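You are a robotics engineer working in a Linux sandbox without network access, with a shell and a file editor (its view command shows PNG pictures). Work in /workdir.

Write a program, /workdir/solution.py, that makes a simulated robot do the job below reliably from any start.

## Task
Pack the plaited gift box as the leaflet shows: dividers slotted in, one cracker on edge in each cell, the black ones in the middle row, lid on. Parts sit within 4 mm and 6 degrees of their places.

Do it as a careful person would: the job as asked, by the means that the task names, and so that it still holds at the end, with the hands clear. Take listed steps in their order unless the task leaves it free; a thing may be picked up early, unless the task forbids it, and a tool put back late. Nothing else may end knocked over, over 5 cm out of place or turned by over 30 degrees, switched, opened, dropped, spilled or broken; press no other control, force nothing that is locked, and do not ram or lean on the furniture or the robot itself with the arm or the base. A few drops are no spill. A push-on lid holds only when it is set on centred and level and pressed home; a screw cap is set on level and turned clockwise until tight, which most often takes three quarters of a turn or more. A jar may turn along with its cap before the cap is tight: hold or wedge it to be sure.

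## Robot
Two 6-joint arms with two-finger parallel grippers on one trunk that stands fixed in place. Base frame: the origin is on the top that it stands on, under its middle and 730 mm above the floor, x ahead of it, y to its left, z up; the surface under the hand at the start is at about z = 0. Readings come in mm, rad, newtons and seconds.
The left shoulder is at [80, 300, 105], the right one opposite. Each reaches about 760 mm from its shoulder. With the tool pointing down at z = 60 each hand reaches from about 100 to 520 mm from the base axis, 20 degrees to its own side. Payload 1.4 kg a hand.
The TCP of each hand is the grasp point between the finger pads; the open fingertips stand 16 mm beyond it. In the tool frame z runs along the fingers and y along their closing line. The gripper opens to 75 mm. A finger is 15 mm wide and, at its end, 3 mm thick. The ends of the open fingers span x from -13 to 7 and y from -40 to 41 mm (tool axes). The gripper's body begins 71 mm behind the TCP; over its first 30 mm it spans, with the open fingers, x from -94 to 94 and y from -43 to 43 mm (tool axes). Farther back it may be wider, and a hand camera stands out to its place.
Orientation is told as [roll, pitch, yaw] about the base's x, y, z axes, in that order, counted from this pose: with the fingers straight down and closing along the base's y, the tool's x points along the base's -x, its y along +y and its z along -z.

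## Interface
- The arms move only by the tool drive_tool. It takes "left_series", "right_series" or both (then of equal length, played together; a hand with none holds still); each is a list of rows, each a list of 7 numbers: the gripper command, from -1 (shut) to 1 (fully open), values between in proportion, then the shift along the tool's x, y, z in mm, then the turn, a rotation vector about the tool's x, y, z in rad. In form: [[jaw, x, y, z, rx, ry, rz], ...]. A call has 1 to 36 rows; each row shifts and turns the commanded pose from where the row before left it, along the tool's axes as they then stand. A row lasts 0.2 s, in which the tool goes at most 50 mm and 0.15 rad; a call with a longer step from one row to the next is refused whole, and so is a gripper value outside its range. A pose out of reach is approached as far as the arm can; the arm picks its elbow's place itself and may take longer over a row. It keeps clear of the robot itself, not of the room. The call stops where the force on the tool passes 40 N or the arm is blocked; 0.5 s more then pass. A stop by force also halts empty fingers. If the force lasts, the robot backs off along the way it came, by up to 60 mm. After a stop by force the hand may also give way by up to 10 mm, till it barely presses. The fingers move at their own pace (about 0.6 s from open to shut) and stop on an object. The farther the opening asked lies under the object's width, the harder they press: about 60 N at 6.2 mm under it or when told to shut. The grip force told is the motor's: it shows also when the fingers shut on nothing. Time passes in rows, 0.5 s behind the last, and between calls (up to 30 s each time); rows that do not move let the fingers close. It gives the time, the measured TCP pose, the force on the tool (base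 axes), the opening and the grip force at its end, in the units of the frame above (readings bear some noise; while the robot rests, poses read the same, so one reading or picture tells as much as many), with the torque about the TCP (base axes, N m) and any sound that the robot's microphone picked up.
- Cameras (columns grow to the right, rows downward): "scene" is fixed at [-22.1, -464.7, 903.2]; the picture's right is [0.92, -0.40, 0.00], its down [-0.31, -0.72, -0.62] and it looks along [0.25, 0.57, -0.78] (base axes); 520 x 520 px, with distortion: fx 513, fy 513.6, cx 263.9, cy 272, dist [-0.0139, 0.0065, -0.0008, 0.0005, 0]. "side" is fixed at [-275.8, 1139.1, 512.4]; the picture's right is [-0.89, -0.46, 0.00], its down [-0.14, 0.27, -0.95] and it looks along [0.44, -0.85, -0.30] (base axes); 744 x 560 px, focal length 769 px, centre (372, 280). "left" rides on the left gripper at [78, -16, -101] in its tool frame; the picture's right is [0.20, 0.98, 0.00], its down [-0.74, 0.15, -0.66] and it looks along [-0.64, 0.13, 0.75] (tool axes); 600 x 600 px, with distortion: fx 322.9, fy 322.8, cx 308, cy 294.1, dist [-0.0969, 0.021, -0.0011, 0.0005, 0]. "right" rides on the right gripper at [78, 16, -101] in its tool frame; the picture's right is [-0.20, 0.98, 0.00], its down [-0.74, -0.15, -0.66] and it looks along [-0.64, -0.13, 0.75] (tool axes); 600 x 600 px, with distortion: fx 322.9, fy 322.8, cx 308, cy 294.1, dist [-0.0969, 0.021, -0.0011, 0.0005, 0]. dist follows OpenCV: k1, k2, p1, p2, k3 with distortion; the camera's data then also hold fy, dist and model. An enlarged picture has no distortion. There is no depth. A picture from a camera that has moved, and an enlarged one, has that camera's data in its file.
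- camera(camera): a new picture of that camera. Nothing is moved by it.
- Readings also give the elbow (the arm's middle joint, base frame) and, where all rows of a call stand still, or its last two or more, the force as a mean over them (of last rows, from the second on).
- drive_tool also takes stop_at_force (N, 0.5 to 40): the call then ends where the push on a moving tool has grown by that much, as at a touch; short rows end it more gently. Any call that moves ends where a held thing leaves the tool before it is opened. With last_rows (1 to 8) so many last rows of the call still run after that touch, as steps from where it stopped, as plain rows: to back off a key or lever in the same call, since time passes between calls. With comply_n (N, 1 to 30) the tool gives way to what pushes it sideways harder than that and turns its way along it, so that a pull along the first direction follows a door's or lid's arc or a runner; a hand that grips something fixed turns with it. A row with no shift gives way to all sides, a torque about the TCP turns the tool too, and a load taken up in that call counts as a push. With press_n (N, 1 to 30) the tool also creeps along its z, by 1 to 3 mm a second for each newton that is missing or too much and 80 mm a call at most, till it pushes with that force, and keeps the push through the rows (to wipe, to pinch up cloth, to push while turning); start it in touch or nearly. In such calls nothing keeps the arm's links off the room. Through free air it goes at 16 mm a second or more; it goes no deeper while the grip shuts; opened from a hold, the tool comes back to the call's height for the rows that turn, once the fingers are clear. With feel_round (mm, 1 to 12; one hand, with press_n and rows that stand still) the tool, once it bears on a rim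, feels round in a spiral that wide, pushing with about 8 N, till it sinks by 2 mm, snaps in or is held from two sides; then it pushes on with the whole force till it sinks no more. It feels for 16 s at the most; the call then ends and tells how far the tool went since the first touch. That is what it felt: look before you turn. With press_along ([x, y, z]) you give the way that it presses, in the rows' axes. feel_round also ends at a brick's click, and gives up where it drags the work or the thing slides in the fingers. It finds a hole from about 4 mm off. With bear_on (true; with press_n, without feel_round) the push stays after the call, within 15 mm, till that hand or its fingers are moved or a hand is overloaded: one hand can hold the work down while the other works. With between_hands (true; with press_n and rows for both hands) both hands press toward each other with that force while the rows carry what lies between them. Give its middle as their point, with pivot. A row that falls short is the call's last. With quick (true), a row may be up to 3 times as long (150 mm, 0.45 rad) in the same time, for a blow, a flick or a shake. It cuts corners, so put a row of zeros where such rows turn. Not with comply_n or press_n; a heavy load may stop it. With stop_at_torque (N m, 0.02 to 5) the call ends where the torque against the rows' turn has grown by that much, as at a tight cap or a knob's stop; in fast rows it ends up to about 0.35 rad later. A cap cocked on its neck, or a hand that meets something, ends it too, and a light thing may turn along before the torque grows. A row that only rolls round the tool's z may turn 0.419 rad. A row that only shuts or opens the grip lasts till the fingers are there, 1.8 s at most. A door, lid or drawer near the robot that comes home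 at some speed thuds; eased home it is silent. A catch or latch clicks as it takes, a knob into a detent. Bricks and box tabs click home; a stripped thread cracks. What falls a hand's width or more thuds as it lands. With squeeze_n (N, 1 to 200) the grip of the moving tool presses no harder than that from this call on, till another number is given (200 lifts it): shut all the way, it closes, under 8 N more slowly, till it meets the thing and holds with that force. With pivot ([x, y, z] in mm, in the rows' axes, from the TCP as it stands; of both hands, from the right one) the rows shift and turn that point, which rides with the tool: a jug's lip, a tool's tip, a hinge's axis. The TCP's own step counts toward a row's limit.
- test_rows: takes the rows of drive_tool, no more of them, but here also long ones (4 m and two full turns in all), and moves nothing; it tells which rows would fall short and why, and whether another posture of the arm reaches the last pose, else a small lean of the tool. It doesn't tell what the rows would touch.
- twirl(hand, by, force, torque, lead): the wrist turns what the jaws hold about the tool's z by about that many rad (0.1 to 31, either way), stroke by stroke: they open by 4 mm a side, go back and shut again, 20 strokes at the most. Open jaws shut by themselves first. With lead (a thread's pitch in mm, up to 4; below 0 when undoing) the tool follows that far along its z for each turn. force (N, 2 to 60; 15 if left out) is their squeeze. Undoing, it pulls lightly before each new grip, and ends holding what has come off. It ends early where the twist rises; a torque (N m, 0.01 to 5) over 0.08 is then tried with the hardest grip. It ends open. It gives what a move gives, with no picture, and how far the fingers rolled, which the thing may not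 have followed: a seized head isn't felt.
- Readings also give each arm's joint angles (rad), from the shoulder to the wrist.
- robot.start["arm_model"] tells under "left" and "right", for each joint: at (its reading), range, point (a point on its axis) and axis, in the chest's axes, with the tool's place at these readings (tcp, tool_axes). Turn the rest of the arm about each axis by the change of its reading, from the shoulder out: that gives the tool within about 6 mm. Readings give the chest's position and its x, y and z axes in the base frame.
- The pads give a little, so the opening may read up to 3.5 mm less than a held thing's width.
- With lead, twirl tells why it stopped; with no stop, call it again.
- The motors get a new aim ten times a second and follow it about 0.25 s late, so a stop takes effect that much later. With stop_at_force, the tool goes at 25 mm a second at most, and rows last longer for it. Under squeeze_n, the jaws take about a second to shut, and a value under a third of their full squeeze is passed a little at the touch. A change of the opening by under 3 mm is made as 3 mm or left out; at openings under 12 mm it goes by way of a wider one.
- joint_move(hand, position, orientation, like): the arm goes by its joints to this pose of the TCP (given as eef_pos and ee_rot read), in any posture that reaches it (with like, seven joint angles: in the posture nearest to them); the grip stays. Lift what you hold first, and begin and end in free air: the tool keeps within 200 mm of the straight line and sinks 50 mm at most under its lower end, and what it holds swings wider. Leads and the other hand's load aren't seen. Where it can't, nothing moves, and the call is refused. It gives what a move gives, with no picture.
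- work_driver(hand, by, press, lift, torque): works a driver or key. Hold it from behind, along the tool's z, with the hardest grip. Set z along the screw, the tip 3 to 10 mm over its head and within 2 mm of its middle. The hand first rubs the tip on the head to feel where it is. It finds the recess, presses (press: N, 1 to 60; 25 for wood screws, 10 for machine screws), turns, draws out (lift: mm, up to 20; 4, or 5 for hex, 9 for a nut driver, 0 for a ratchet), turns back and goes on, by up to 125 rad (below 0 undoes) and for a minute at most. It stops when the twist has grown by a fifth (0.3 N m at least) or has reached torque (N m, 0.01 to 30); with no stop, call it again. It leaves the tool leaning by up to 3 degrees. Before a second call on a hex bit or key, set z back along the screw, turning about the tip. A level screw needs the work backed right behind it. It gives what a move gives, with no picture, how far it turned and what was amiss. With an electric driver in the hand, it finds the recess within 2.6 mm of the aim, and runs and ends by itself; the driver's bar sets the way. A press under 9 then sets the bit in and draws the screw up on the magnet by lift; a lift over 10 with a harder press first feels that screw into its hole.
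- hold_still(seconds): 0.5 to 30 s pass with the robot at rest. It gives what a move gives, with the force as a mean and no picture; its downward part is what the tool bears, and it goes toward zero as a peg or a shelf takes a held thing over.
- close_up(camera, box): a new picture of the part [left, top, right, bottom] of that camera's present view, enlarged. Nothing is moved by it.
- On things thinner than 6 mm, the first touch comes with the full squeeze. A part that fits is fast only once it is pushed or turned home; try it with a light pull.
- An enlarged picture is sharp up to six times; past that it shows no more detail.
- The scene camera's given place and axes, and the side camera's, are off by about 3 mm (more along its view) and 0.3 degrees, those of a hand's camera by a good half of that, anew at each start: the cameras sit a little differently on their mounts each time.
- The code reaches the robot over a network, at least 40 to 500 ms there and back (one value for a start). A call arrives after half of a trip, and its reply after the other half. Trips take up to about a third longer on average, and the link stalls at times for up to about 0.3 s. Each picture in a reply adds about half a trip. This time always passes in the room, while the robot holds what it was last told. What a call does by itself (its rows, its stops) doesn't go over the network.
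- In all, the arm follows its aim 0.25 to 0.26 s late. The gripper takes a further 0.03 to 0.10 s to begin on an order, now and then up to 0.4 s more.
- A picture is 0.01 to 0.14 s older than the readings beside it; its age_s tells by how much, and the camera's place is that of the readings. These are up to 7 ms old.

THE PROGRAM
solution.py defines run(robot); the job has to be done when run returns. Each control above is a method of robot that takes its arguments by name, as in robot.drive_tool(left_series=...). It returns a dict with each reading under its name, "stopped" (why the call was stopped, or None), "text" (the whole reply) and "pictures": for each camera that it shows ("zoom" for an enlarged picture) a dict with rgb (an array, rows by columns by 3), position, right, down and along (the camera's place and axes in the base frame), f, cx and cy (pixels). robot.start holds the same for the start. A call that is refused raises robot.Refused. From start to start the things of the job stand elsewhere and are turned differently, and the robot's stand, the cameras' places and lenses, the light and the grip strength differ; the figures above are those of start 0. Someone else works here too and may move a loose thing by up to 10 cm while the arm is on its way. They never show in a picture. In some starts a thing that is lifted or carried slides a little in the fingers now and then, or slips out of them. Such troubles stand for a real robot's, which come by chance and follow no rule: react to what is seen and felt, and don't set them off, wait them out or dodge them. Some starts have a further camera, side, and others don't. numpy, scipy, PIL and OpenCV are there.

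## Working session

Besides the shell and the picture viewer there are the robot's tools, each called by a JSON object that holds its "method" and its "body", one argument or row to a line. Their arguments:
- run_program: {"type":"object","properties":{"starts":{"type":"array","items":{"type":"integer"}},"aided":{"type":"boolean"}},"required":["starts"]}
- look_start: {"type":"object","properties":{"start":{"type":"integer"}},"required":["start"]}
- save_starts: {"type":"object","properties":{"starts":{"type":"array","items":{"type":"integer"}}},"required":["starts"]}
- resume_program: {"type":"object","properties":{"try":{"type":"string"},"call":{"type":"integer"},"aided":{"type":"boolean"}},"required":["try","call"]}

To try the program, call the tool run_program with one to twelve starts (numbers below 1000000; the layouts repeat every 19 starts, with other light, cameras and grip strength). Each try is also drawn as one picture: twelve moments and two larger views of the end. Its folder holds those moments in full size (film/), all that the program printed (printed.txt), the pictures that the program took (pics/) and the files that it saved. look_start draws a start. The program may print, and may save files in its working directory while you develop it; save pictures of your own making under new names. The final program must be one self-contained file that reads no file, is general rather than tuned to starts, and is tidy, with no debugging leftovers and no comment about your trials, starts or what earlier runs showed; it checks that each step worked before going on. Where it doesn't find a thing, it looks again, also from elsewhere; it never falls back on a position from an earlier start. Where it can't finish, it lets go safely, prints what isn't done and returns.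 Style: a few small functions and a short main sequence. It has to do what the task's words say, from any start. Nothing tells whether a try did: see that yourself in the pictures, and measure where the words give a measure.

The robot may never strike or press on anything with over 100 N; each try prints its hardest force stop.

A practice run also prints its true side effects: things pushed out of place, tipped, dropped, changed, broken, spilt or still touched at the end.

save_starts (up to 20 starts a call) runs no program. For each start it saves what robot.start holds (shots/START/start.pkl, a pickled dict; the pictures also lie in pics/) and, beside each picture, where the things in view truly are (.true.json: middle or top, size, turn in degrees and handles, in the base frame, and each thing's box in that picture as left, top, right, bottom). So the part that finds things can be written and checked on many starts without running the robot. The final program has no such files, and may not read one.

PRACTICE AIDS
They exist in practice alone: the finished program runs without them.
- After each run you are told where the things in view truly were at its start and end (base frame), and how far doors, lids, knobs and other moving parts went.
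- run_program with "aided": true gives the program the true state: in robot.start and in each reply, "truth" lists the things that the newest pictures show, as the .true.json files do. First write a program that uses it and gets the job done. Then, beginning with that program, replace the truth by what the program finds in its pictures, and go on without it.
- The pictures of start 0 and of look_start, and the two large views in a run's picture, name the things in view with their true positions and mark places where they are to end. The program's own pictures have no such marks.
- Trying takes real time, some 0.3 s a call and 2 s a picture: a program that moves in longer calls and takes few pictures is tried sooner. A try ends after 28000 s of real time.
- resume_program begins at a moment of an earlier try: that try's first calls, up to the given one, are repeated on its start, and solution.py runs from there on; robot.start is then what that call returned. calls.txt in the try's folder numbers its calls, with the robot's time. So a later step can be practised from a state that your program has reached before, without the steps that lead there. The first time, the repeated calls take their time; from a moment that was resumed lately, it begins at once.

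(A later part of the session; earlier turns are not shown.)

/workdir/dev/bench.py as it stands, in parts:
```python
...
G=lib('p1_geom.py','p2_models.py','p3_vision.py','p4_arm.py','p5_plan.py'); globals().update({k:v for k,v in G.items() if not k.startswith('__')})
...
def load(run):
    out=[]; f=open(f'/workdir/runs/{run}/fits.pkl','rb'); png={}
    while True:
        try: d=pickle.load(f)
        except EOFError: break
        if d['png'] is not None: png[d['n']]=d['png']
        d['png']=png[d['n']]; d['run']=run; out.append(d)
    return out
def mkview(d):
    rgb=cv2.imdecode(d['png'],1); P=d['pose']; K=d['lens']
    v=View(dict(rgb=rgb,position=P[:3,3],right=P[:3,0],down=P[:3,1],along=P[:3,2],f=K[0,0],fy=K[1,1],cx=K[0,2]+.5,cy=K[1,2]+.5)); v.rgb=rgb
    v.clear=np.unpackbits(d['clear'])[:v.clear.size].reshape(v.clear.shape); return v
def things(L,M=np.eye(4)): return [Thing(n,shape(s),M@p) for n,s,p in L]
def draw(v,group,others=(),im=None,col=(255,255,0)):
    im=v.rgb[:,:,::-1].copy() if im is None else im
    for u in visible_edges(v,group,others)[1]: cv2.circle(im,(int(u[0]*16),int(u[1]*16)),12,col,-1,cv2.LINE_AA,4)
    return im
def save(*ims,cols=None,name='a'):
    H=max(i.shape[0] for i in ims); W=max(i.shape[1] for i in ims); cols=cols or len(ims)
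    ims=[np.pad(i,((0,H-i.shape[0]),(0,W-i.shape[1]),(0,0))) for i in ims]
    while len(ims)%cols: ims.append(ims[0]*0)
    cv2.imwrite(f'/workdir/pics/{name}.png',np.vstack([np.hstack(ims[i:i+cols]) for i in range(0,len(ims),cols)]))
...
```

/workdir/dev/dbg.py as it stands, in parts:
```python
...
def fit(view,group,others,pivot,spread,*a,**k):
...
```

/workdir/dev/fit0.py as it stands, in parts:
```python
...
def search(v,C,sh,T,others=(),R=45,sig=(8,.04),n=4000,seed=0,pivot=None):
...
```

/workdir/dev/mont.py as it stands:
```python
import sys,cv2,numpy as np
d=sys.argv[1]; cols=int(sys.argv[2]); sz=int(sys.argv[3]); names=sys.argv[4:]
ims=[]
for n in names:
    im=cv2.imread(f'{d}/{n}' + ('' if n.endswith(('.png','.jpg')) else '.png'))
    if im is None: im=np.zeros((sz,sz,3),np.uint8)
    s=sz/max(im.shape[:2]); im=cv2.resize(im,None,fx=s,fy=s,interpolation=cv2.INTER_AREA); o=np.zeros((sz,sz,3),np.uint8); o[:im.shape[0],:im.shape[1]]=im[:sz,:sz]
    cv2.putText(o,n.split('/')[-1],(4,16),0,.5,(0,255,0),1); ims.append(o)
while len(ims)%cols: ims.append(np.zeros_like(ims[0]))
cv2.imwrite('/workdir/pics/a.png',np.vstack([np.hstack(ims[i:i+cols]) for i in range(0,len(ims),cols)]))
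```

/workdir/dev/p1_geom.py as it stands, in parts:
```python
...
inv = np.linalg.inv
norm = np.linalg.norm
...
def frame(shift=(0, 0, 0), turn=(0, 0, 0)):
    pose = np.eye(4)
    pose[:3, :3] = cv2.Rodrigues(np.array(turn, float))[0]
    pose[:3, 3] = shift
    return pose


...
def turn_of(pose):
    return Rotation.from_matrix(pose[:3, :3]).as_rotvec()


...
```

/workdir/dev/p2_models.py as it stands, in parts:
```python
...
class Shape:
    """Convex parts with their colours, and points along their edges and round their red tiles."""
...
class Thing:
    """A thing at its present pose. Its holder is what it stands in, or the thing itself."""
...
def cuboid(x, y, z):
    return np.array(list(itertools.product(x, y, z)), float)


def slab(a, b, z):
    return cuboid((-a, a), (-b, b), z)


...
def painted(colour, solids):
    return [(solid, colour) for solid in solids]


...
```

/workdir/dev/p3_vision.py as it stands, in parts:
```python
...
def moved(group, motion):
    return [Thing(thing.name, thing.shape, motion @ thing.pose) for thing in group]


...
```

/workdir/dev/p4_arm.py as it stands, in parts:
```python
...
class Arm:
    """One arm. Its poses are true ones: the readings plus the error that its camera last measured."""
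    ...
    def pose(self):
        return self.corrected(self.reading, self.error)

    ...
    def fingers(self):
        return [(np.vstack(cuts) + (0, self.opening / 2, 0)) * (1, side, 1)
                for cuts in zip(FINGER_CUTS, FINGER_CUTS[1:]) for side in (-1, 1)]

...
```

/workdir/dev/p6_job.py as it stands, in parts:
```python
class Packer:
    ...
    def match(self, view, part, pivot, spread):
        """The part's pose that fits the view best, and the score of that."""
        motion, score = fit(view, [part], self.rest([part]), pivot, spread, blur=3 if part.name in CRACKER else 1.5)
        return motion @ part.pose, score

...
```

```bash
cd /workdir; grep -E "^ERR|^==|AFTER|stopped|GRIP|TEXT|  T |fing" runs/020_start0/log.txt | cut -c1-130 | head -60; echo; grep -A14 "^== short" runs/020_start16/log.txt | cut -c1-150 | head -24
```

```text
      T lid(143,-218,36)y-78 t0 long(159,224,27)y-95 t0 long(197,220,27)y-95 t0 short(121,227,27)y-95 t0 black(-141,167,38)y-73 t9
== long left [-0.2  0.  -1. ] [454.  297.6   5. ]
   fing 002 sc 0.09 [0.1 2.  0. ]
   fing 003 sc 0.05 [0.6 0.8 0.2]
   fing 004 sc 0.06 [0.6 0.8 0.2]
   fing 005 sc 0.08 [-0.3  2.  -0.3]
   fing 006 sc 0.07 [-0.4  2.  -0.3]
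   fing 007 sc 0.07 [-0.3  1.9 -0.2]
   fing 008 sc 0.07 [-0.4  1.9 -0.3]
GRIP [ 1.6  0.2 -0.5  0.1  0.4  0.2] mount [0. 0. 0.] 0
      T long(192,220,27)y-96 t5 short(118,228,27)y-96 t0 cooling(-107,-201,17)y-60 t0 slotted(156,224,9)y-96 t0
ERR 77 [-1.5  3.1 82.4 -0.2  0.9 -0.4] true-est [-4.8 -1.6 -6.9] y-1 t3
ERR 70 [-1.8  0.6 70.   0.2  0.5 -0.4] true-est [-4.4 -2.1 -7.5] y-1 t2
ERR 64 [ 0.7 -0.9 63.2  0.3  0.   0.1] true-est [-3.8 -1.5 -6.7] y0 t2
ERR 59 [ 0.8 -0.5 58.8 -0.4  0.   0.3] true-est [-4.9 -2.1 -7.3] y0 t2
ERR 55 [ 0.8 -0.2 55.3 -0.4 -0.2 -0.2] true-est [-4.8 -2.4 -6.8] y0 t2
ERR 51 [ 0.5 -0.5 53.  -0.2 -0.2 -0.2] true-est [-4.5 -2.1 -6.5] y0 t2
      T box(0,-2,38)y-90 t4
ERR 47 [-0.7 -0.4 44.9 -0.1  4.  -0.1] true-est [-6.9 -2.1 -0.9] y0 t3
ERR 43 [ 0.9 -0.2 49.2 -0.2  2.3  0.2] true-est [-8.8 -1.3 -2. ] y0 t1
ERR 43 [ 0.9 -0.2 49.2 -0.1  2.2  0.2] true-est [-8.8 -1.3 -2.1] y0 t1
      T box(0,-2,37)y-90 t4
ERR 43 [-0.3 -0.3 48.6 -0.1  2.   0.2] true-est [-7.5 -1.2 -1.4] y0 t1
ERR 43 [-0.4 -0.3 48.8 -0.2  1.9  0.1] true-est [-7.4 -2.2 -1.5] y0 t1
      T box(0,0,32)y-90 t0
ERR 77 [ 2.7  0.5 68.4  0.4 -4.   0.5] true-est [-4.8 -1.9 -6.5] y0 t3
ERR 70 [-1.4  1.3 69.3  0.1 -2.2 -0.2] true-est [-4.1 -1.8 -6.6] y-1 t0
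ERR 64 [ 1.3 -0.5 64.1  0.5 -0.  -0.2] true-est [-4.4 -1.9 -7.6] y0 t2
ERR 59 [ 1.1 -0.7 59.7 -0.1  0.1  0.3] true-est [-4.2 -1.8 -7.2] y0 t2
ERR 55 [ 0.1 -0.7 55.2 -0.2  0.2  0.1] true-est [-5.2 -1.8 -6.8] y0 t2
ERR 51 [-0.3 -0.5 52.2  0.   0.3  0.1] true-est [-4.9 -2.  -6.7] y0 t2
ERR 47 [-0.2 -0.8 51.8 -0.1  0.4 -0.1] true-est [-5.  -1.7 -6.3] y0 t3
ERR 47 [-0.2 -0.9 51.7 -0.   0.4 -0.1] true-est [-5.  -1.6 -6.2] y0 t3
ERR 47 [-0.  -1.  51.4 -0.1  0.5 -0.2] true-est [-5.2 -1.5 -6. ] y0 t3
ERR 47 [-0.3 -1.  51.4 -0.2  0.7 -0.2] true-est [-5.  -1.5 -6.9] y-1 t3
ERR 77 [ 2.5  1.4 72.   0.4 -0.4 -0.2] true-est [-4.5 -1.8 -7.4] y0 t2
ERR 70 [ 1.2  0.9 70.5  0.5 -0.5  0. ] true-est [-5.1 -2.3 -6.9] y0 t2
ERR 64 [-0.5 -1.1 62.9  0.2  0.1  0.1] true-est [-4.7 -1.3 -7.4] y0 t2
ERR 59 [ 1.5  0.1 58.4 -0.3 -0.2  0.2] true-est [-4.5 -1.6 -6.8] y0 t2
ERR 55 [-0.5 -0.3 56.6 -0.8  0.  -0.2] true-est [-4.6 -2.4 -7.2] y-1 t2
ERR 51 [-1.2  0.7 52.7 -0.1  0.  -0.4] true-est [-4.9 -2.2 -6.2] y-1 t2
ERR 47 [-1.   0.8 52.   0.4  0.1 -0.2] true-est [-5.1 -2.2 -6.5] y0 t2
ERR 47 [-1.   0.7 51.6  0.5  0.3 -0.1] true-est [-5.2 -2.1 -6.1] y0 t3
ERR 47 [-1.   0.7 51.2  0.4  0.5 -0.2] true-est [-5.2 -2.1 -6.7] y-1 t3
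ERR 47 [-0.4 -0.3 51.2  0.4  0.7 -0.1] true-est [-4.9 -2.1 -6.7] y0 t3

== short left [ 0.2  0.  -1. ] [350.8 188.2   5. ]
  l t139 n1 sum [0. 0. 0.] at [221.2 -17.2  75.8] F [-1.7, -0.1, 0.5] op 23.0 0.0  
  l t141 n10 sum [192.8 133.7 -81.5] at [354.1 194.1 112.9] F [0.7, 0.1, 0.4] op 23.0 0.2  
   fing 042 sc 0.32 [-0.9 -1.2  1. ]
   fit 042 block          sc 0.32 n 585 d [4.3 2.6 1.1] [ 0.7 -0.4 -1.2]
  l t143 n3 sum [ 9.  -1.7 24.5] at [345.2 192.8  86.6] F [1.7, 0.1, 0.1] op 23.0 0.0  
   fing 043 sc 0.35 [-0.7 -1.   0.2]
   fit 043 block          sc 0.36 n 505 d [-1.5 -1.2 -1.6] [-0.  -0.   0.4]
  l t144 n1 sum [2.1 2.8 7.8] at [349.3 194.2  84.5] F [0.8, 0.8, -0.2] op 23.0 0.1  
   fing 044 sc 0.36 [-0.6 -1.5  1.1]
   fit 044 block          sc 0.35 n 468 d [-0.3 -0.4 -0.7] [ 0.  -0.2 -0.2]
  l t145 n1 sum [ 1.7 -0.8 10.9] at [348.5 193.4  72.3] F [0.0, 0.6, 0.7] op 23.0 0.1  
   fing 045 sc 0.34 [-0.7 -1.4  1.4]
   fit 045 block          sc 0.32 n 461 d [-0.4 -0.3 -0.3] [-0.1 -0.1  0. ]
   fit 045 short          sc 0.24 n 314 d [-2.1 -0.2 -0. ] [ 0.4 -0.   0.2]
--
== short left [ 0.2  0.  -1. ] [349.9 187.8   5. ]
  l t171 n1 sum [0. 0. 0.] at [-408.5  738.7  190.8] F [0.6, -0.9, -0.1] op 23.0 0.0  
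  l t184 n59 sum [  198.3 -1060.7  -248.5] at [352.3 198.8 109.4] F [-1.4, 0.4, -0.1] op 23.0 0.0  
   fing 049 sc 0.32 [-1.  -1.2  1. ]
   fit 049 block          sc 0.36 n 560 d [4.2 2.1 3.4] [0.1 1.  0.1]
  l t185 n2 sum [ 1.3 -1.5 19.4] at [347.7 193.8  89.8] F [0.2, -0.7, 0.6] op 23.0 0.1  
   fing 050 sc 0.36 [-0.5 -1.5  1. ]
   fit 050 block          sc 0.34 n 475 d [-1.7 -1.8 -2.2] [-0.1 -0.4  0.1]
```

```bash
cd /workdir; grep -E "^ERR (4|3|2|1|6 |-)|^==|AFTER|stopped|GRIP|TEXT" runs/020_start2/log.txt | cut -c1-130 | head -50;  grep -A60 "^== yellow" runs/020_start2/log.txt | cut -c1-150 | grep -v fing
```

```text
== long left [ 0.2  0.  -1. ] [454.   10.8   5. ]
GRIP [ 1.5 -0.6  2.   0.1  0.2  0.1] mount [-0.1 -0.2  0.1] 7
ERR 47 [ 0.6 -0.5 48.6  0.4 -0.1 -0. ] true-est [0.4 0.2 0.9] y0 t1
ERR 43 [ 0.9 -1.1 45.8  0.1 -0.1 -0. ] true-est [ 0.1 -0.3  0.7] y0 t1
ERR 39 [-0.4 -0.7 37.  -0.1  0.1  0.1] true-est [0.3 0.1 0.5] y0 t0
ERR 6 [-1.   0.5  8.1 -0.3 -0.3  0.1] true-est [ 1.1 -0.1  0.4] y0 t0
ERR -2 [-0.9  0.4  1.4 -0.2 -0.5  0.1] true-est [0.  0.  0.1] y0 t1
AFTER 0.45 [-0.   0.   0.1 -0.1 -0.   0.1] true-est [-0.   0.4  0.4] y0 t0
== long left [ 0.3  0.  -0.9] [491.8  14.2   5. ]
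GRIP [ 0.8 -0.4  2.6 -0.  -0.  -0.2] mount [-0.2 -0.1  0.2] 15
ERR 47 [ 0.3  1.9 48.8  0.1 -0.7  0.1] true-est [0.1 0.6 1.7] y0 t1
ERR 43 [ 0.6 -0.4 44.6 -0.1  0.  -0.2] true-est [0.5 0.9 1.9] y0 t1
ERR 39 [-0.4 -1.1 37.7  0.5  0.1 -0. ] true-est [-0.6  0.8  2.8] y0 t1
ERR 6 [-0.2 -0.6  7.8 -0.6 -0.1  0.1] true-est [ 0.4 -0.2  1.7] y0 t1
ERR -2 [-0.3 -0.6 -0.2 -0.9 -0.4  0.1] true-est [ 0.5 -0.3  1.7] y0 t1
AFTER 0.6 [ 0.8 -0.2  1.2  0.  -0.   0. ] true-est [-0.7 -0.3 -0.7] y0 t0
== short left [ 0.3  0.  -1. ] [416.1   7.3   5. ]
GRIP [-2.4  0.5 -4.  -0.3 -0.4  0.4] mount [-0.1 -0.1  0.1] 23
ERR 46 [ 0.4 -0.1 45.8  0.2 -0.2 -0.3] true-est [-1.4  1.2  0.7] y-1 t1
ERR 42 [ 0.7  0.4 43.  -0.3 -0.2 -0.2] true-est [-0.6  1.4  0.5] y-1 t2
ERR 38 [ 0.4 -0.5 41.8 -0.5 -0.2  0.1] true-est [-0.4  1.3  0.7] y-1 t2
ERR 6 [-2.3  1.3  6.8 -0.8  0.2 -0.2] true-est [ 1.3 -0.6 -1.3] y-1 t2
ERR -2 [-2.5  1.2  2.9 -1.2  0.1 -0.3] true-est [ 1.4 -0.6 -1.4] y-1 t2
AFTER 0.42 [-0.6 -0.  -0.4 -0.4  0.   0.1] true-est [0.5 0.9 0.9] y-1 t0
== black left [ 0.2  0.  -1. ] [232.4 157.9  38.5]
GRIP [-0.4  0.4 -0.1 -0.2  0.1 -0.1] mount [-0.  -0.2 -0. ] 31
ERR 46 [ 0.2  0.1 46.6  0.1  0.2  0.1] true-est [-0.   0.8  1.4] y0 t90
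ERR 42 [-0.3 -0.3 41.3  0.2  0.6 -0.1] true-est [0.5 0.1 1.7] y0 t90
ERR 38 [ 0.7 -0.8 35.3  0.2  0.4 -0.4] true-est [-0.5  0.6  1.7] y0 t90
ERR 34 [ 0.6 -0.6 34.5  0.1 -0.4 -0.2] true-est [0.7 0.5 1.5] y0 t90
ERR 27 [ 0.4 -0.2 29.3 -0.6 -0.3 -0.2] true-est [-0.1 -0.1  1.7] y0 t90
ERR 18 [-0.4  0.8 17.  -0.4 -0.1  0.1] true-est [-0.3 -0.   1. ] y0 t90
ERR 11 [-0.8  0.7 11.6 -0.7  0.   0.1] true-est [0.  0.1 1.4] y0 t90
ERR -1 [-0.8  0.2  1.9  0.6  0.1 -0.1] true-est [ 0.1 -0.4  1.1] y0 t91
AFTER 0.21 [ 1.   0.2  1.  -0.   0.  -0.1] true-est [-0.7  0.6  0. ] y0 t90
== black right [ 0.2  0.  -1. ] [ 271.2 -284.    38.5]
GRIP [ 0.6  2.2 -1.2 -0.3 -0.  -0.2] mount [-1.1  0.2  2. ] 7
ERR 46 [-0.7  0.1 47.7 -0.2  0.1 -0.1] true-est [-0.1 -0.3 -0.7] y0 t91
ERR 42 [ 0.1 -1.1 43.  -0.3  0.  -0.1] true-est [-0.9 -0.1 -1. ] y0 t91
ERR 38 [-0.   0.  37.5 -0.1 -0.2  0. ] true-est [-0.7 -0.2 -1.5] y0 t91
ERR 34 [-0.6  0.7 33.5  0.1  0.1  0. ] true-est [-0.2  0.1 -1.5] y0 t92
ERR 27 [ 0.4 -0.9 29.4  0.2 -0.   0.1] true-est [-0.1 -0.3 -1.4] y0 t91
ERR 18 [-0.3 -0.3 16.5  0.3  0.1  0.2] true-est [-0.5  0.1 -1.5] y0 t91
ERR 11 [-0.8  0.3  9.3 -0.1 -0.1 -0.1] true-est [ 0.1  0.5 -1.3] y0 t91
ERR -1 [ 0.5 -1.4  2.1 -0.2 -0.1  0. ] true-est [ 0.7  0.2 -1.1] y0 t91
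AFTER 0.2 [ 0.7 -0.1  0.8 -0.5 -0.   0.1] true-est [ 1.5 -1.1  0.2] y0 t90
== yellow right [-0.4  0.  -0.9] [286.7 144.3  38.5]
GRIP [ 0.7  1.6 -0.   0.  -0.2  0.1] mount [-1.1  0.5  1.1] 15
  r t309 n11 sum [ 141.4  -57.5 -120.3] at [306.1  91.  156.2] F [0.1, 0.1, -0.5] op 21.9 0.0 stopped in row 5 (right hand): the h
== yellow right [-0.4  0.  -0.9] [286.7 144.3  38.5]
  r t292 n1 sum [0. 0. 0.] at [ 284.2 -130.6  101.9] F [0.4, 0.8, 0.1] op 42.9 0.1  
  r t296 n12 sum [-249.9   24.6   66.5] at [284.7 136.4 116.2] F [-1.6, -3.7, -1.0] op 42.9 0.0  
   fit 108 stand          sc 0.38 n 543 d [-4.8  4.2  5.8] [0.4 0.5 0.1]
  r t297 n1 sum [-0.4  5.   8.8] at [287.3 136.2 102. ] F [1.2, 3.4, 0.5] op 42.9 0.0  
   fit 109 stand          sc 0.35 n 567 d [-1.6  0.9 -0. ] [-0.  -0.3 -0.1]
  r t298 n1 sum [1.5 2.5 5.4] at [285.8 136.6  93.4] F [2.8, 2.2, 0.7] op 42.9 0.0  
   fit 110 stand          sc 0.34 n 569 d [-0.8 -0.   0.2] [ 0.1 -0.4 -0. ]
  r t299 n1 sum [1.6 0.3 2.8] at [285.5 136.5  86. ] F [-1.6, -3.2, -1.8] op 42.9 0.1  
   fit 111 stand          sc 0.33 n 558 d [-0.6 -0.4 -0.7] [ 0.1  0.1 -0.1]
   fit 111 yellow         sc 0.32 n 89 d [ 1.5 -0.1 -0. ] [-0. -0.  0.]
  r t301 n1 sum [ 2.8 -0.8  4.5] at [287.1 135.9  82.6] F [2.3, 4.5, 1.1] op 42.9 0.1  
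   fit 112 stand          sc 0.34 n 565 d [ 1.1 -0.9  0.5] [ 0.1 -0.1 -0.3]
  r t302 n1 sum [ 3.2 -1.1  6.4] at [285.5 137.7  74.9] F [0.7, 2.3, 1.4] op 42.9 0.1  
   fit 113 stand          sc 0.37 n 524 d [-0.4 -0.4 -1.4] [ 0.  -0.2 -0.1]
  r t303 n1 sum [ 4.1 -0.6  5.9] at [284.5 136.5  69. ] F [1.2, 3.9, 1.6] op 42.9 0.0  
   fit 114 stand          sc 0.37 n 502 d [0.3 0.1 0.4] [0.1 0.  0. ]
GRIP [ 0.7  1.6 -0.   0.  -0.2  0.1] mount [-1.1  0.5  1.1] 15
  r t304 n1 sum [0. 0. 0.] at [284.3 136.4  67.9] F [0.1, 0.2, -0.3] op 26.7 0.1  
  r t305 n1 sum [0. 0. 0.] at [284.2 136.5  68. ] F [0.8, 0.6, 0.0] op 22.7 5.4  
  r t307 n5 sum [-15.   -0.8 -31.6] at [285.4 136.2 108.1] F [-1.2, -1.5, -0.8] op 22.7 5.7  
  r t309 n11 sum [ 141.4  -57.5 -120.3] at [306.1  91.  156.2] F [0.1, 0.1, -0.5] op 21.9 0.0 stopped in row 5 (right hand): the held thing left the t
   fit 115 short          sc 0.00 n 0 d [0. 0. 0.] [0. 0. 0.]
  l t315 n27 sum [-46.5 364.9 267.3] at [-413.7  735.1  184.6] F [2.7, -1.8, -1.4] op 26.7 0.1  
  r t329 n65 sum [  -13.7 -1235.2    74.8] at [-410.6 -751.2  180.4] F [1.1, 0.7, -1.4] op 21.9 0.1  
```

```bash
cd /workdir; grep -E "fit 0(09|10|11|12)" runs/020_start0/log.txt; grep -B3 -A12 "^GRIP" runs/020_start0/log.txt | cut -c1-160; python3 dev/mont.py runs 3 500 020_start0/v006.jpg 020_start0/v011.jpg 020_start0/v014.jpg 020_start16/v047.jpg 020_start2/v114.jpg 020_start2/end.png
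```

```text
   fit 009 box            sc 0.42 n 955 d [ 5.7 -2.4  3.1] [ 2.2 -0.7 -0.1]
   fit 009 long           sc 0.39 n 221 d [ 3.3 -0.1  8.2] [-0.  -1.9 -0.1]
   fit 010 box            sc 0.44 n 922 d [ 1.4  0.6 -0.4] [0.1 0.  0.3]
   fit 010 long           sc 0.32 n 219 d [ 0.4 -0.   0.5] [-0.   0.4  0. ]
   fit 011 box            sc 0.47 n 924 d [-1.2  0.2 -0. ] [-0.  -0.2  0. ]
   fit 011 long           sc 0.27 n 219 d [ 0.4 -0.   0.7] [-0.   0.6  0. ]
   fit 012 box            sc 0.48 n 927 d [-1.  -0.1  0.5] [ 0.1 -0.4  0.1]
   fit 012 long           sc 0.31 n 215 d [ 0.3 -0.   0.7] [-0.   0.6  0. ]
  l t72 n1 sum [-0.1  0.4  5.3] at [454.8 281.7  49. ] F [0.5, 0.9, 0.3] op 23.2 0.0  
   fing 008 sc 0.07 [-0.4  1.9 -0.3]
   fit 008 block          sc 0.47 n 1014 d [ 0.6 -0.5  1.2] [ 0.4 -0.1 -0.1]
GRIP [ 1.6  0.2 -0.5  0.1  0.4  0.2] mount [0. 0. 0.] 0
  l t74 n1 sum [0. 0. 0.] at [453.6 281.7  46.1] F [0.1, -0.9, 0.3] op 2.2 59.9  
  l t75 n5 sum [ -5.8   1.9 -34.5] at [453.2 282.   75.2] F [-0.2, 0.2, 0.0] op 2.2 60.0  
  l t81 n28 sum [107.9 -98.5 -67. ] at [313.2  88.2 140.2] F [-0.3, 1.7, -0.6] op 2.2 59.9  
      T long(192,220,27)y-96 t5 short(118,228,27)y-96 t0 cooling(-107,-201,17)y-60 t0 slotted(156,224,9)y-96 t0
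   fit 009 box            sc 0.42 n 955 d [ 5.7 -2.4  3.1] [ 2.2 -0.7 -0.1]
   fit 009 long           sc 0.39 n 221 d [ 3.3 -0.1  8.2] [-0.  -1.9 -0.1]
  l t84 n5 sum [ 1.4  8.7 19.4] at [312.9  84.  124.9] F [-1.1, -0.4, 0.8] op 2.2 60.1  
   fit 010 box            sc 0.44 n 922 d [ 1.4  0.6 -0.4] [0.1 0.  0.3]
   fit 010 long           sc 0.32 n 219 d [ 0.4 -0.   0.5] [-0.   0.4  0. ]
ERR 77 [-1.5  3.1 82.4 -0.2  0.9 -0.4] true-est [-4.8 -1.6 -6.9] y-1 t3
  l t85 n3 sum [ 3.5  3.6 11.6] at [312.9  82.8 113.4] F [-0.1, -0.1, 0.7] op 2.2 59.8  
   fit 011 box            sc 0.47 n 924 d [-1.2  0.2 -0. ] [-0.  -0.2  0. ]
```

View /workdir/pics/a.png

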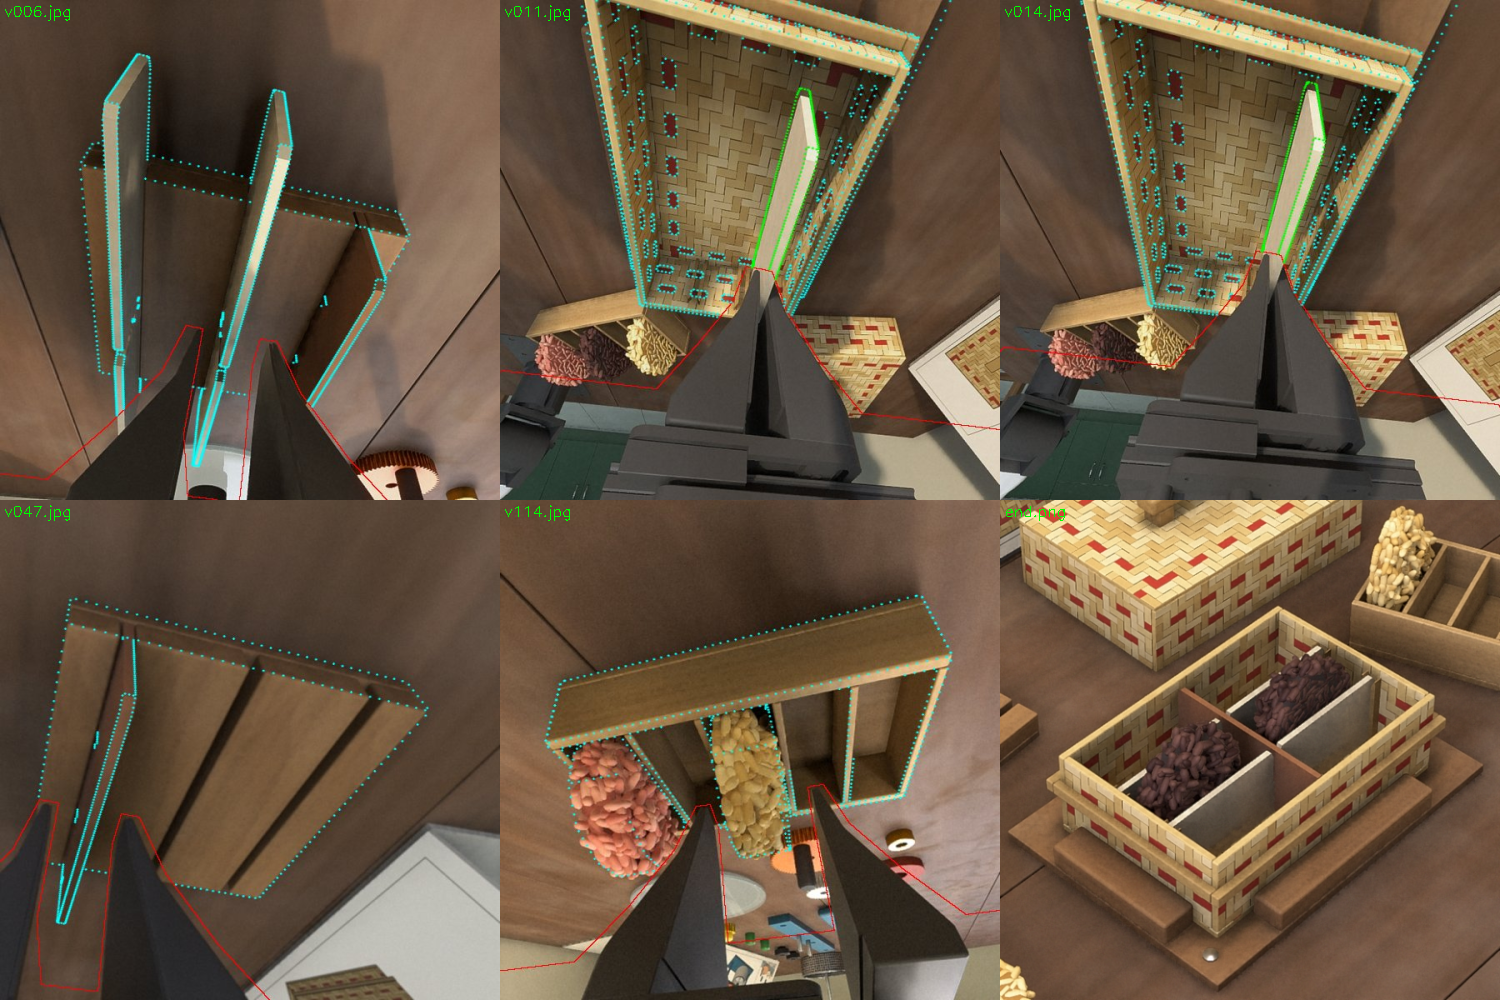

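View /workdir/runs/020_start2/film.png

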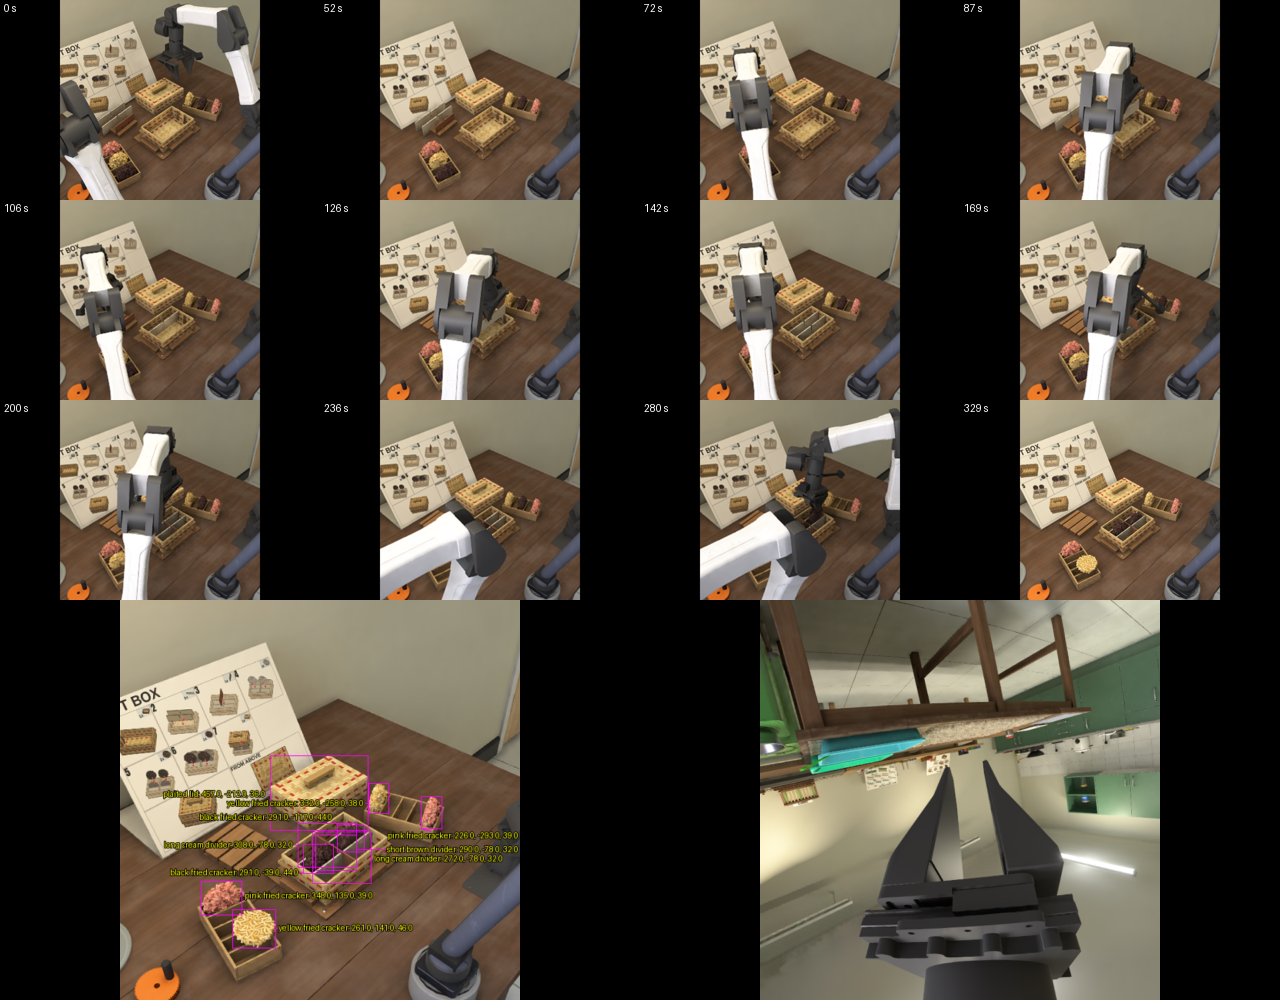

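```bash
cd /workdir/dev; cat > f5.py <<'E'
from bench import *
import re
G['note']=lambda *a,**k:None
class R: pass
def views(run,s):
    r=R(); r.start=pickle.load(open(f'/workdir/shots/{s}/start.pkl','rb')); A={k[0]:Arm(r,k) for k in('left','right')}
    op=None; W={}
    for l in open(f'/workdir/runs/{run}/log.txt'):
        m=re.match(r'  (.) t\d.* op (\S+) (\S+)',l); op=(m.group(1),float(m.group(2)),float(m.group(3))) if m else op
        m=re.search(r'fit (\d+)',l)
        if m: W[int(m.group(1))]=op
    seen=set(); out=[]
    for d in load(run):
        k,w,f=W[d['n']]
        if d['n'] in seen or w<10 or f>1 or d['group'][0][0] not in('block','stand','lid'): continue
        seen.add(d['n']); v=mkview(d); v.pose=A[k].mount; v.clear[:]=1; v.w=w; v.k=k; v.arm=A[k]; out.append(v)
    return out
if __name__=='__main__':
  VV={(s,run):views(run,s) for s,run in((0,'019_start0'),(2,'020_start2'),(6,'019_start6'),(16,'019_start16'))}
  for col in ((0.08,0.05,0.95),(0,-0.03,1.05),(-0.02,-0.05,1.12)):
    G['COLOUR']['grey']=np.array(col); print(col)
    for key,V in VV.items():
      for k in 'lr':
        out=[]
        for v in V[::2]:
            if v.k!=k: continue
            v.arm.opening=v.w; g=[Thing('f',Shape(painted('grey',v.arm.fingers()[:4])),np.eye(4))]
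            M,sc=fit(v,g,[],np.eye(4),np.array([2,2,2,.002,.002,.002]),tries=3); out.append([sc,*M[:3,3]])
        if out: out=np.array(out); print('  ',key[0],k,len(out),'min %.2f'%out[:,0].min(),'med',np.median(out,0),'sd',out.std(0))
E
time python3 f5.py
```

```text
(0.08, 0.05, 0.95)
   0 l 18 min 0.03 med [0.13 0.42 1.64 0.04] sd [0.05 0.76 0.65 0.27]
   2 l 14 min 0.19 med [ 0.34 -0.04 -0.16 -0.15] sd [0.07 0.22 0.08 0.23]
   2 r 7 min 0.15 med [ 0.24 -1.2   0.25  1.67] sd [0.07 0.14 0.22 0.59]
   6 l 1 min 0.31 med [ 0.31 -0.78 -1.48  0.71] sd [0. 0. 0. 0.]
   6 r 35 min 0.11 med [ 0.23 -0.11 -1.72  0.06] sd [0.09 0.35 0.15 0.42]
   16 l 11 min 0.19 med [ 0.31 -0.73 -1.18  1.08] sd [0.05 0.16 0.12 0.53]
(0, -0.03, 1.05)
   0 l 18 min 0.02 med [ 0.14 -0.21  2.19  0.06] sd [0.08 0.54 0.71 0.32]
   2 l 14 min 0.26 med [ 0.34  0.09 -0.11 -0.19] sd [0.08 0.25 0.15 0.37]
   2 r 7 min 0.14 med [ 0.28 -1.05  0.3   0.98] sd [0.11 0.25 0.18 0.59]
   6 l 1 min 0.24 med [ 0.24 -0.72 -1.34  0.67] sd [0. 0. 0. 0.]
   6 r 35 min 0.07 med [ 0.21 -0.13 -1.72 -0.21] sd [0.08 0.47 0.22 0.53]
   16 l 11 min 0.28 med [ 0.4  -0.9  -1.26  1.27] sd [0.06 0.21 0.06 0.39]
(-0.02, -0.05, 1.12)
   0 l 18 min 0.02 med [ 0.13 -0.36  2.16  0.22] sd [0.1  0.64 0.67 0.44]
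   2 l 14 min 0.29 med [ 0.35  0.02 -0.09 -0.19] sd [0.08 0.23 0.19 0.64]
   2 r 7 min 0.14 med [ 0.28 -0.97  0.35  0.64] sd [0.11 0.31 0.2  0.56]
   6 l 1 min 0.20 med [ 0.2  -0.36 -1.18  0.06] sd [0. 0. 0. 0.]
   6 r 35 min 0.07 med [ 0.24  0.08 -1.69 -0.18] sd [0.08 0.53 0.3  0.59]
   16 l 11 min 0.30 med [ 0.41 -0.86 -1.3   1.13] sd [0.06 0.25 0.07 0.45]
real	0m18.792s
user	0m30.749s
sys	0m1.274s
```

```bash
cd /workdir/dev; cat > f6.py <<'E'
from f5 import *
VV={(s,run):views(run,s) for s,run in((0,'019_start0'),(2,'020_start2'),(6,'019_start6'),(16,'019_start16'))}
P,O=pickle.load(open('fing.pkl','rb'))
for col,blur in (((0.02,0,1.03),1.5),((0.02,0,1.03),2.5)):
    G['COLOUR']['grey']=np.array(col); print(col,blur)
    for key,V in VV.items():
      for k in 'lr':
        best=0; off=np.zeros(3); hist=[]
        for i,v in enumerate([v for v in V if v.k==k]):
            v.arm.opening=v.w; g=[Thing('f',Shape(painted('grey',v.arm.fingers()[:4])),frame(off))]
            M,sc=fit(v,g,[],np.eye(4),np.array([2,2,2,.002,.002,.002]),tries=4,blur=blur)
            if sc>best*0.9: best=max(best,sc); off=off+M[:3,3]
            if i in(3,6,13,20): hist.append(off.round(1))
        if best: print('  ',key[0],k,'%.2f'%best,*hist,off.round(1),'ref',O[2*key[0]+(k=='r')].round(1))
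E
time python3 f6.py
```

```text
(0.02, 0, 1.03) 1.5
   0 l 0.30 [-1.3  2.9 -0.7] [-0.9  2.7 -0.7] [1.  2.7 0.5] [1.  2.7 0.5] [-1.7  2.1  3.7] ref [-1.6  1.9  3.9]
   2 l 0.56 [ 0.  -0.2 -0. ] [ 0.  -0.2 -0. ] [ 0.  -0.2 -0. ] [ 0.1 -0.1 -0.4] [ 0.5 -0.3 -0.6] ref [ 1.  -0.2 -2.4]
   2 r 0.42 [-1.6  0.1  3.1] [-1.6  0.1  3. ] [-1.6  0.1  3. ] [-1.6  0.1  3. ] ref [-1.7  0.2  3.2]
   6 l 0.26 [-0.8 -1.4  0.6] ref [-1.  -1.3  0.9]
   6 r 0.44 [-1.3 -1.9  2.3] [-1.4 -1.9  2.4] [-1.4 -1.9  2.1] [-1.1 -1.8  1.7] [-1.1 -1.8  1.7] ref [ 1.  -0.9 -2.3]
   16 l 0.51 [-2.2 -1.   4. ] [-2.2 -1.   4. ] [-2.6 -0.9  4.8] [-2.5 -0.9  4.4] [-2.5 -0.9  4.4] ref [ 0.2 -1.5 -0.5]
(0.02, 0, 1.03) 2.5
   0 l 0.32 [-1.3  2.9 -0.7] [-1.1  2.7 -0.7] [0.8 2.7 0.5] [0.8 2.7 0.5] [-2.1  2.3  4.8] ref [-1.6  1.9  3.9]
   2 l 0.58 [ 0.1 -0.2 -0.1] [ 0.1 -0.2 -0.1] [ 0.1 -0.2 -0.1] [ 0.1 -0.1 -0.4] [ 0.1 -0.1 -0.4] ref [ 1.  -0.2 -2.4]
   2 r 0.42 [-1.6  0.1  3.1] [-1.6  0.1  3. ] [-1.6  0.1  3. ] [-1.6  0.1  3. ] ref [-1.7  0.2  3.2]
   6 l 0.28 [-0.8 -1.4  0.6] ref [-1.  -1.3  0.9]
   6 r 0.45 [-1.3 -1.9  2.3] [-1.4 -1.9  2.4] [-1.5 -1.9  2.1] [-1.  -1.8  1.6] [-1.  -1.8  1.6] ref [ 1.  -0.9 -2.3]
   16 l 0.53 [-2.  -1.   3.6] [-2.  -1.   3.6] [-2.6 -0.9  4.7] [-2.5 -0.9  4.4] [-2.5 -0.9  4.4] ref [ 0.2 -1.5 -0.5]
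real	0m29.685s
user	0m50.881s
sys	0m1.009s
```

```bash
cd /workdir/dev; cat > f7.py <<'E'
from bench import *
D=[d for run in('019_start0','020_start2','019_start6','020_start16') for d in load(run) if d['group'][0][0]=='block' and d['spread'][0]==3][::3]
V=[mkview(d) for d in D]; print(len(D))
def block(w,top,L=50,W=55,H=17,dark=0.85):
    G['COLOUR']['shade']=np.array([0.3,0.3,dark])
    e=[-W,-38-w,-38+w,-w,w,38-w,38+w,W]
    return Shape(painted('oak',[slab(L,W,(0,5))]+[cuboid((-L,L),e[i:i+2],(5,H)) for i in(0,2,4,6)])+painted('shade',[slab(L-1,w,(5,top))+(0,y,0) for y in(-38,0,38)]))
def ev(tag,B,show=False):
    out=[];ims=[]
    for d,v in zip(D,V):
        g=things(d['group'],d['M']); g[0].shape=B or g[0].shape
        if len(g)>2: g=g[:1]; o=things(d['group'],d['M'])[1:]
        else: g=g[:1]; o=things(d['group'],d['M'])[1:]
        M,sc=fit(v,g,o,frame(v.pose[:3,3]),d['spread'],tries=2); E=inv(v.pose)@M@g[0].pose; E0=inv(v.pose)@g[0].pose
        out.append([sc,*(E-E0)[:3,3],np.degrees(norm(turn_of(M)))]); ims.append(draw(v,moved(g,M),o))
    out=np.array(out); print(tag,out.mean(0),out.std(0),out[:,0].min())
    if show: save(*[cv2.resize(i,(500,500),interpolation=cv2.INTER_AREA) for i in ims[2::5][:6]],cols=3)
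ev('old',None)
for w in(2,2.3,2.6): ev(w,block(w,16))
for L,W,H in((49.5,55,17),(50.5,55,17),(50,54.5,17),(50,55.5,17),(50,56,17),(50,55,16),(50,55,18)): ev((L,W,H),block(2.3,H-1,L,W,H))
ev('s',block(2.3,16),True)
E
time python3 f7.py
```

```text
28
old [ 0.51  0.39 -0.26  0.47  0.27] [0.07 0.98 0.52 0.79 0.16] 0.3611819478902771
2 [ 0.47  0.29 -0.56  0.98  0.36] [0.06 1.15 0.72 1.13 0.16] 0.29168561236796153
2.3 [ 0.42  0.31 -0.43  0.74  0.33] [0.08 1.15 0.69 1.05 0.11] 0.23500071302920716
2.6 [ 0.39  0.35 -0.25  0.54  0.36] [0.07 1.15 0.61 0.89 0.19] 0.2444813245739475
(49.5, 55, 17) [ 0.41  0.33 -0.64  0.4   0.32] [0.09 1.1  0.73 1.   0.14] 0.1913184949488454
(50.5, 55, 17) [ 0.41  0.25 -0.19  1.17  0.29] [0.09 1.2  0.7  1.03 0.12] 0.2372540253524788
(50, 54.5, 17) [ 0.38  0.25 -0.19  0.25  0.38] [0.09 1.14 0.73 1.13 0.17] 0.21997525944318488
(50, 55.5, 17) [ 0.46  0.4  -0.68  1.28  0.39] [0.06 1.19 0.74 1.05 0.16] 0.3031322630044798
(50, 56, 17) [ 0.45  0.4  -0.81  1.69  0.42] [0.07 1.24 0.79 1.15 0.17] 0.27220848134093617
(50, 55, 16) [ 0.42  0.31  0.26 -0.02  0.34] [0.08 1.16 0.71 1.06 0.13] 0.2310483031419693
(50, 55, 18) [ 0.41  0.34 -1.08  1.42  0.32] [0.08 1.15 0.66 1.03 0.12] 0.23387449532090884
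s [ 0.42  0.31 -0.43  0.74  0.33] [0.08 1.15 0.69 1.05 0.11] 0.23500071302920716
real	0m34.782s
user	1m5.375s
sys	0m1.372s
```

View /workdir/pics/a.png

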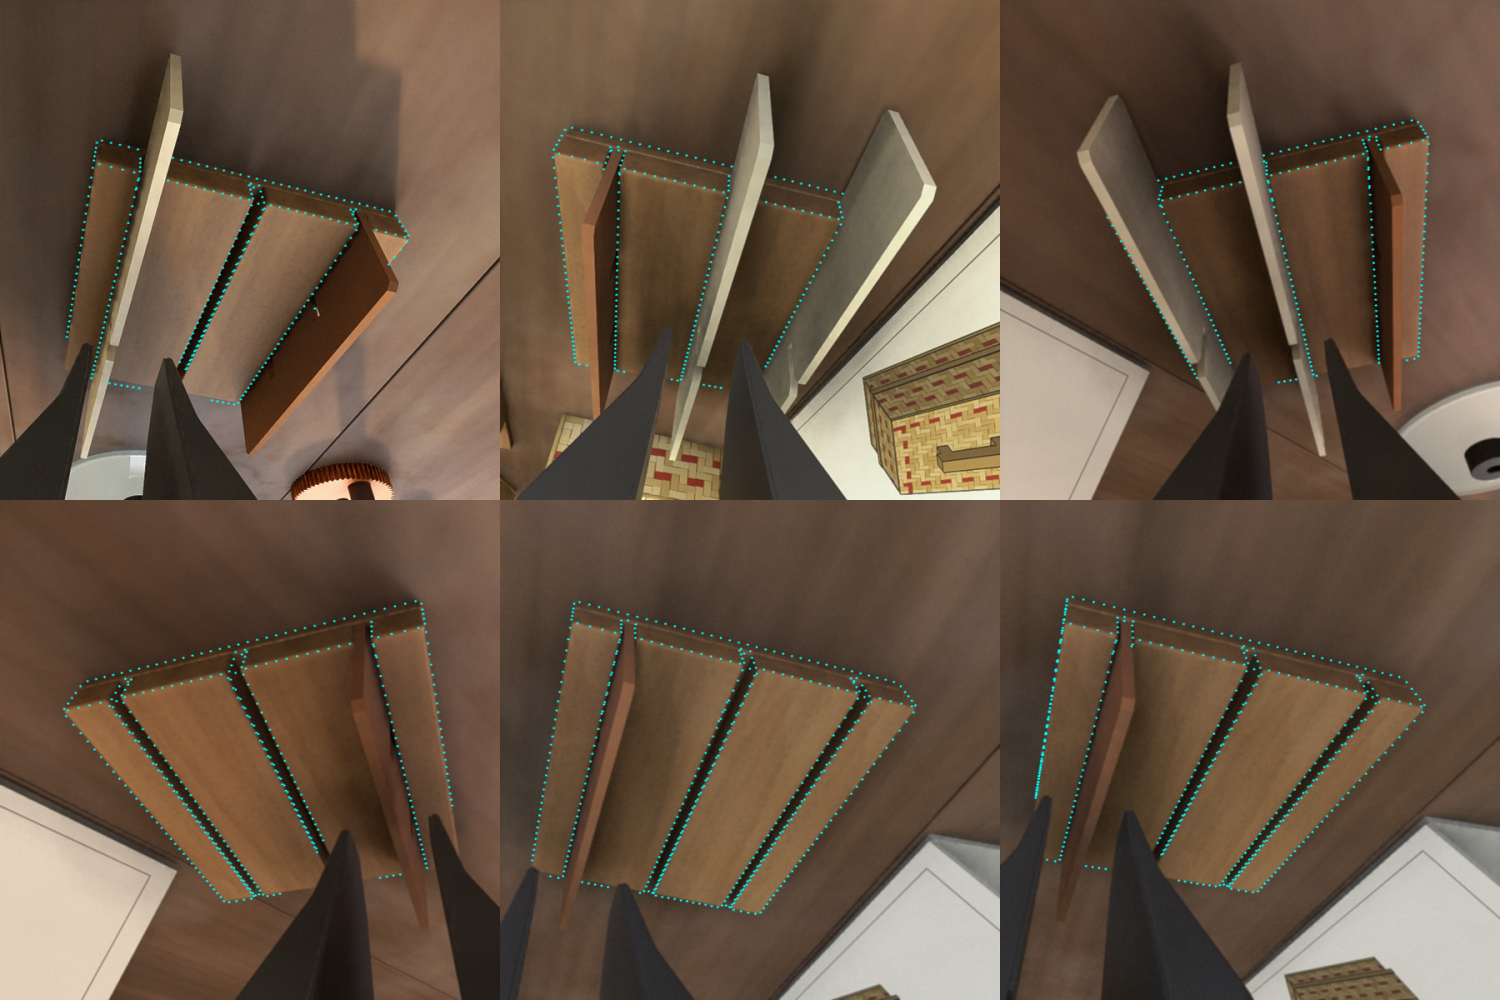

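```bash
cd /workdir/dev; sed -i '/^ev(/d;/^for w in/d;/^for L,W/d' f7.py; cat >> f7.py <<'E'
for w,W,L,top in((1.7,55.5,50,16.8),(1.9,55.5,50,16.8),(2.1,55.5,50,16.8),(1.9,56,50,16.8),(1.9,55.5,50.4,16.8),(1.9,55.5,49.6,16.8),(1.9,55.5,50,15)): ev((w,W,L,top),block(w,top,L,W))
E
python3 f7.py
```

```text
28
(1.7, 55.5, 50, 16.8) [ 0.44  0.19 -0.9   1.35  0.55] [0.09 1.29 0.9  1.56 0.27] 0.26442623152645983
(1.9, 55.5, 50, 16.8) [ 0.46  0.24 -0.8   1.46  0.53] [0.07 1.27 0.9  1.47 0.23] 0.3037263093044236
(2.1, 55.5, 50, 16.8) [ 0.42  0.27 -0.75  1.4   0.43] [0.07 1.25 0.88 1.3  0.21] 0.23064407827412245
(1.9, 56, 50, 16.8) [ 0.46  0.23 -0.88  1.49  0.57] [0.07 1.28 1.01 1.6  0.27] 0.3198567426182026
(1.9, 55.5, 50.4, 16.8) [ 0.46  0.2  -0.6   1.74  0.53] [0.07 1.3  0.88 1.46 0.25] 0.3033538118296117
(1.9, 55.5, 49.6, 16.8) [ 0.46  0.25 -0.96  1.03  0.57] [0.07 1.24 0.97 1.53 0.22] 0.29927511167395915
(1.9, 55.5, 50, 15) [ 0.48  0.39 -0.97  1.87  0.48] [0.09 1.19 0.74 1.08 0.2 ] 0.33091004120198353
```

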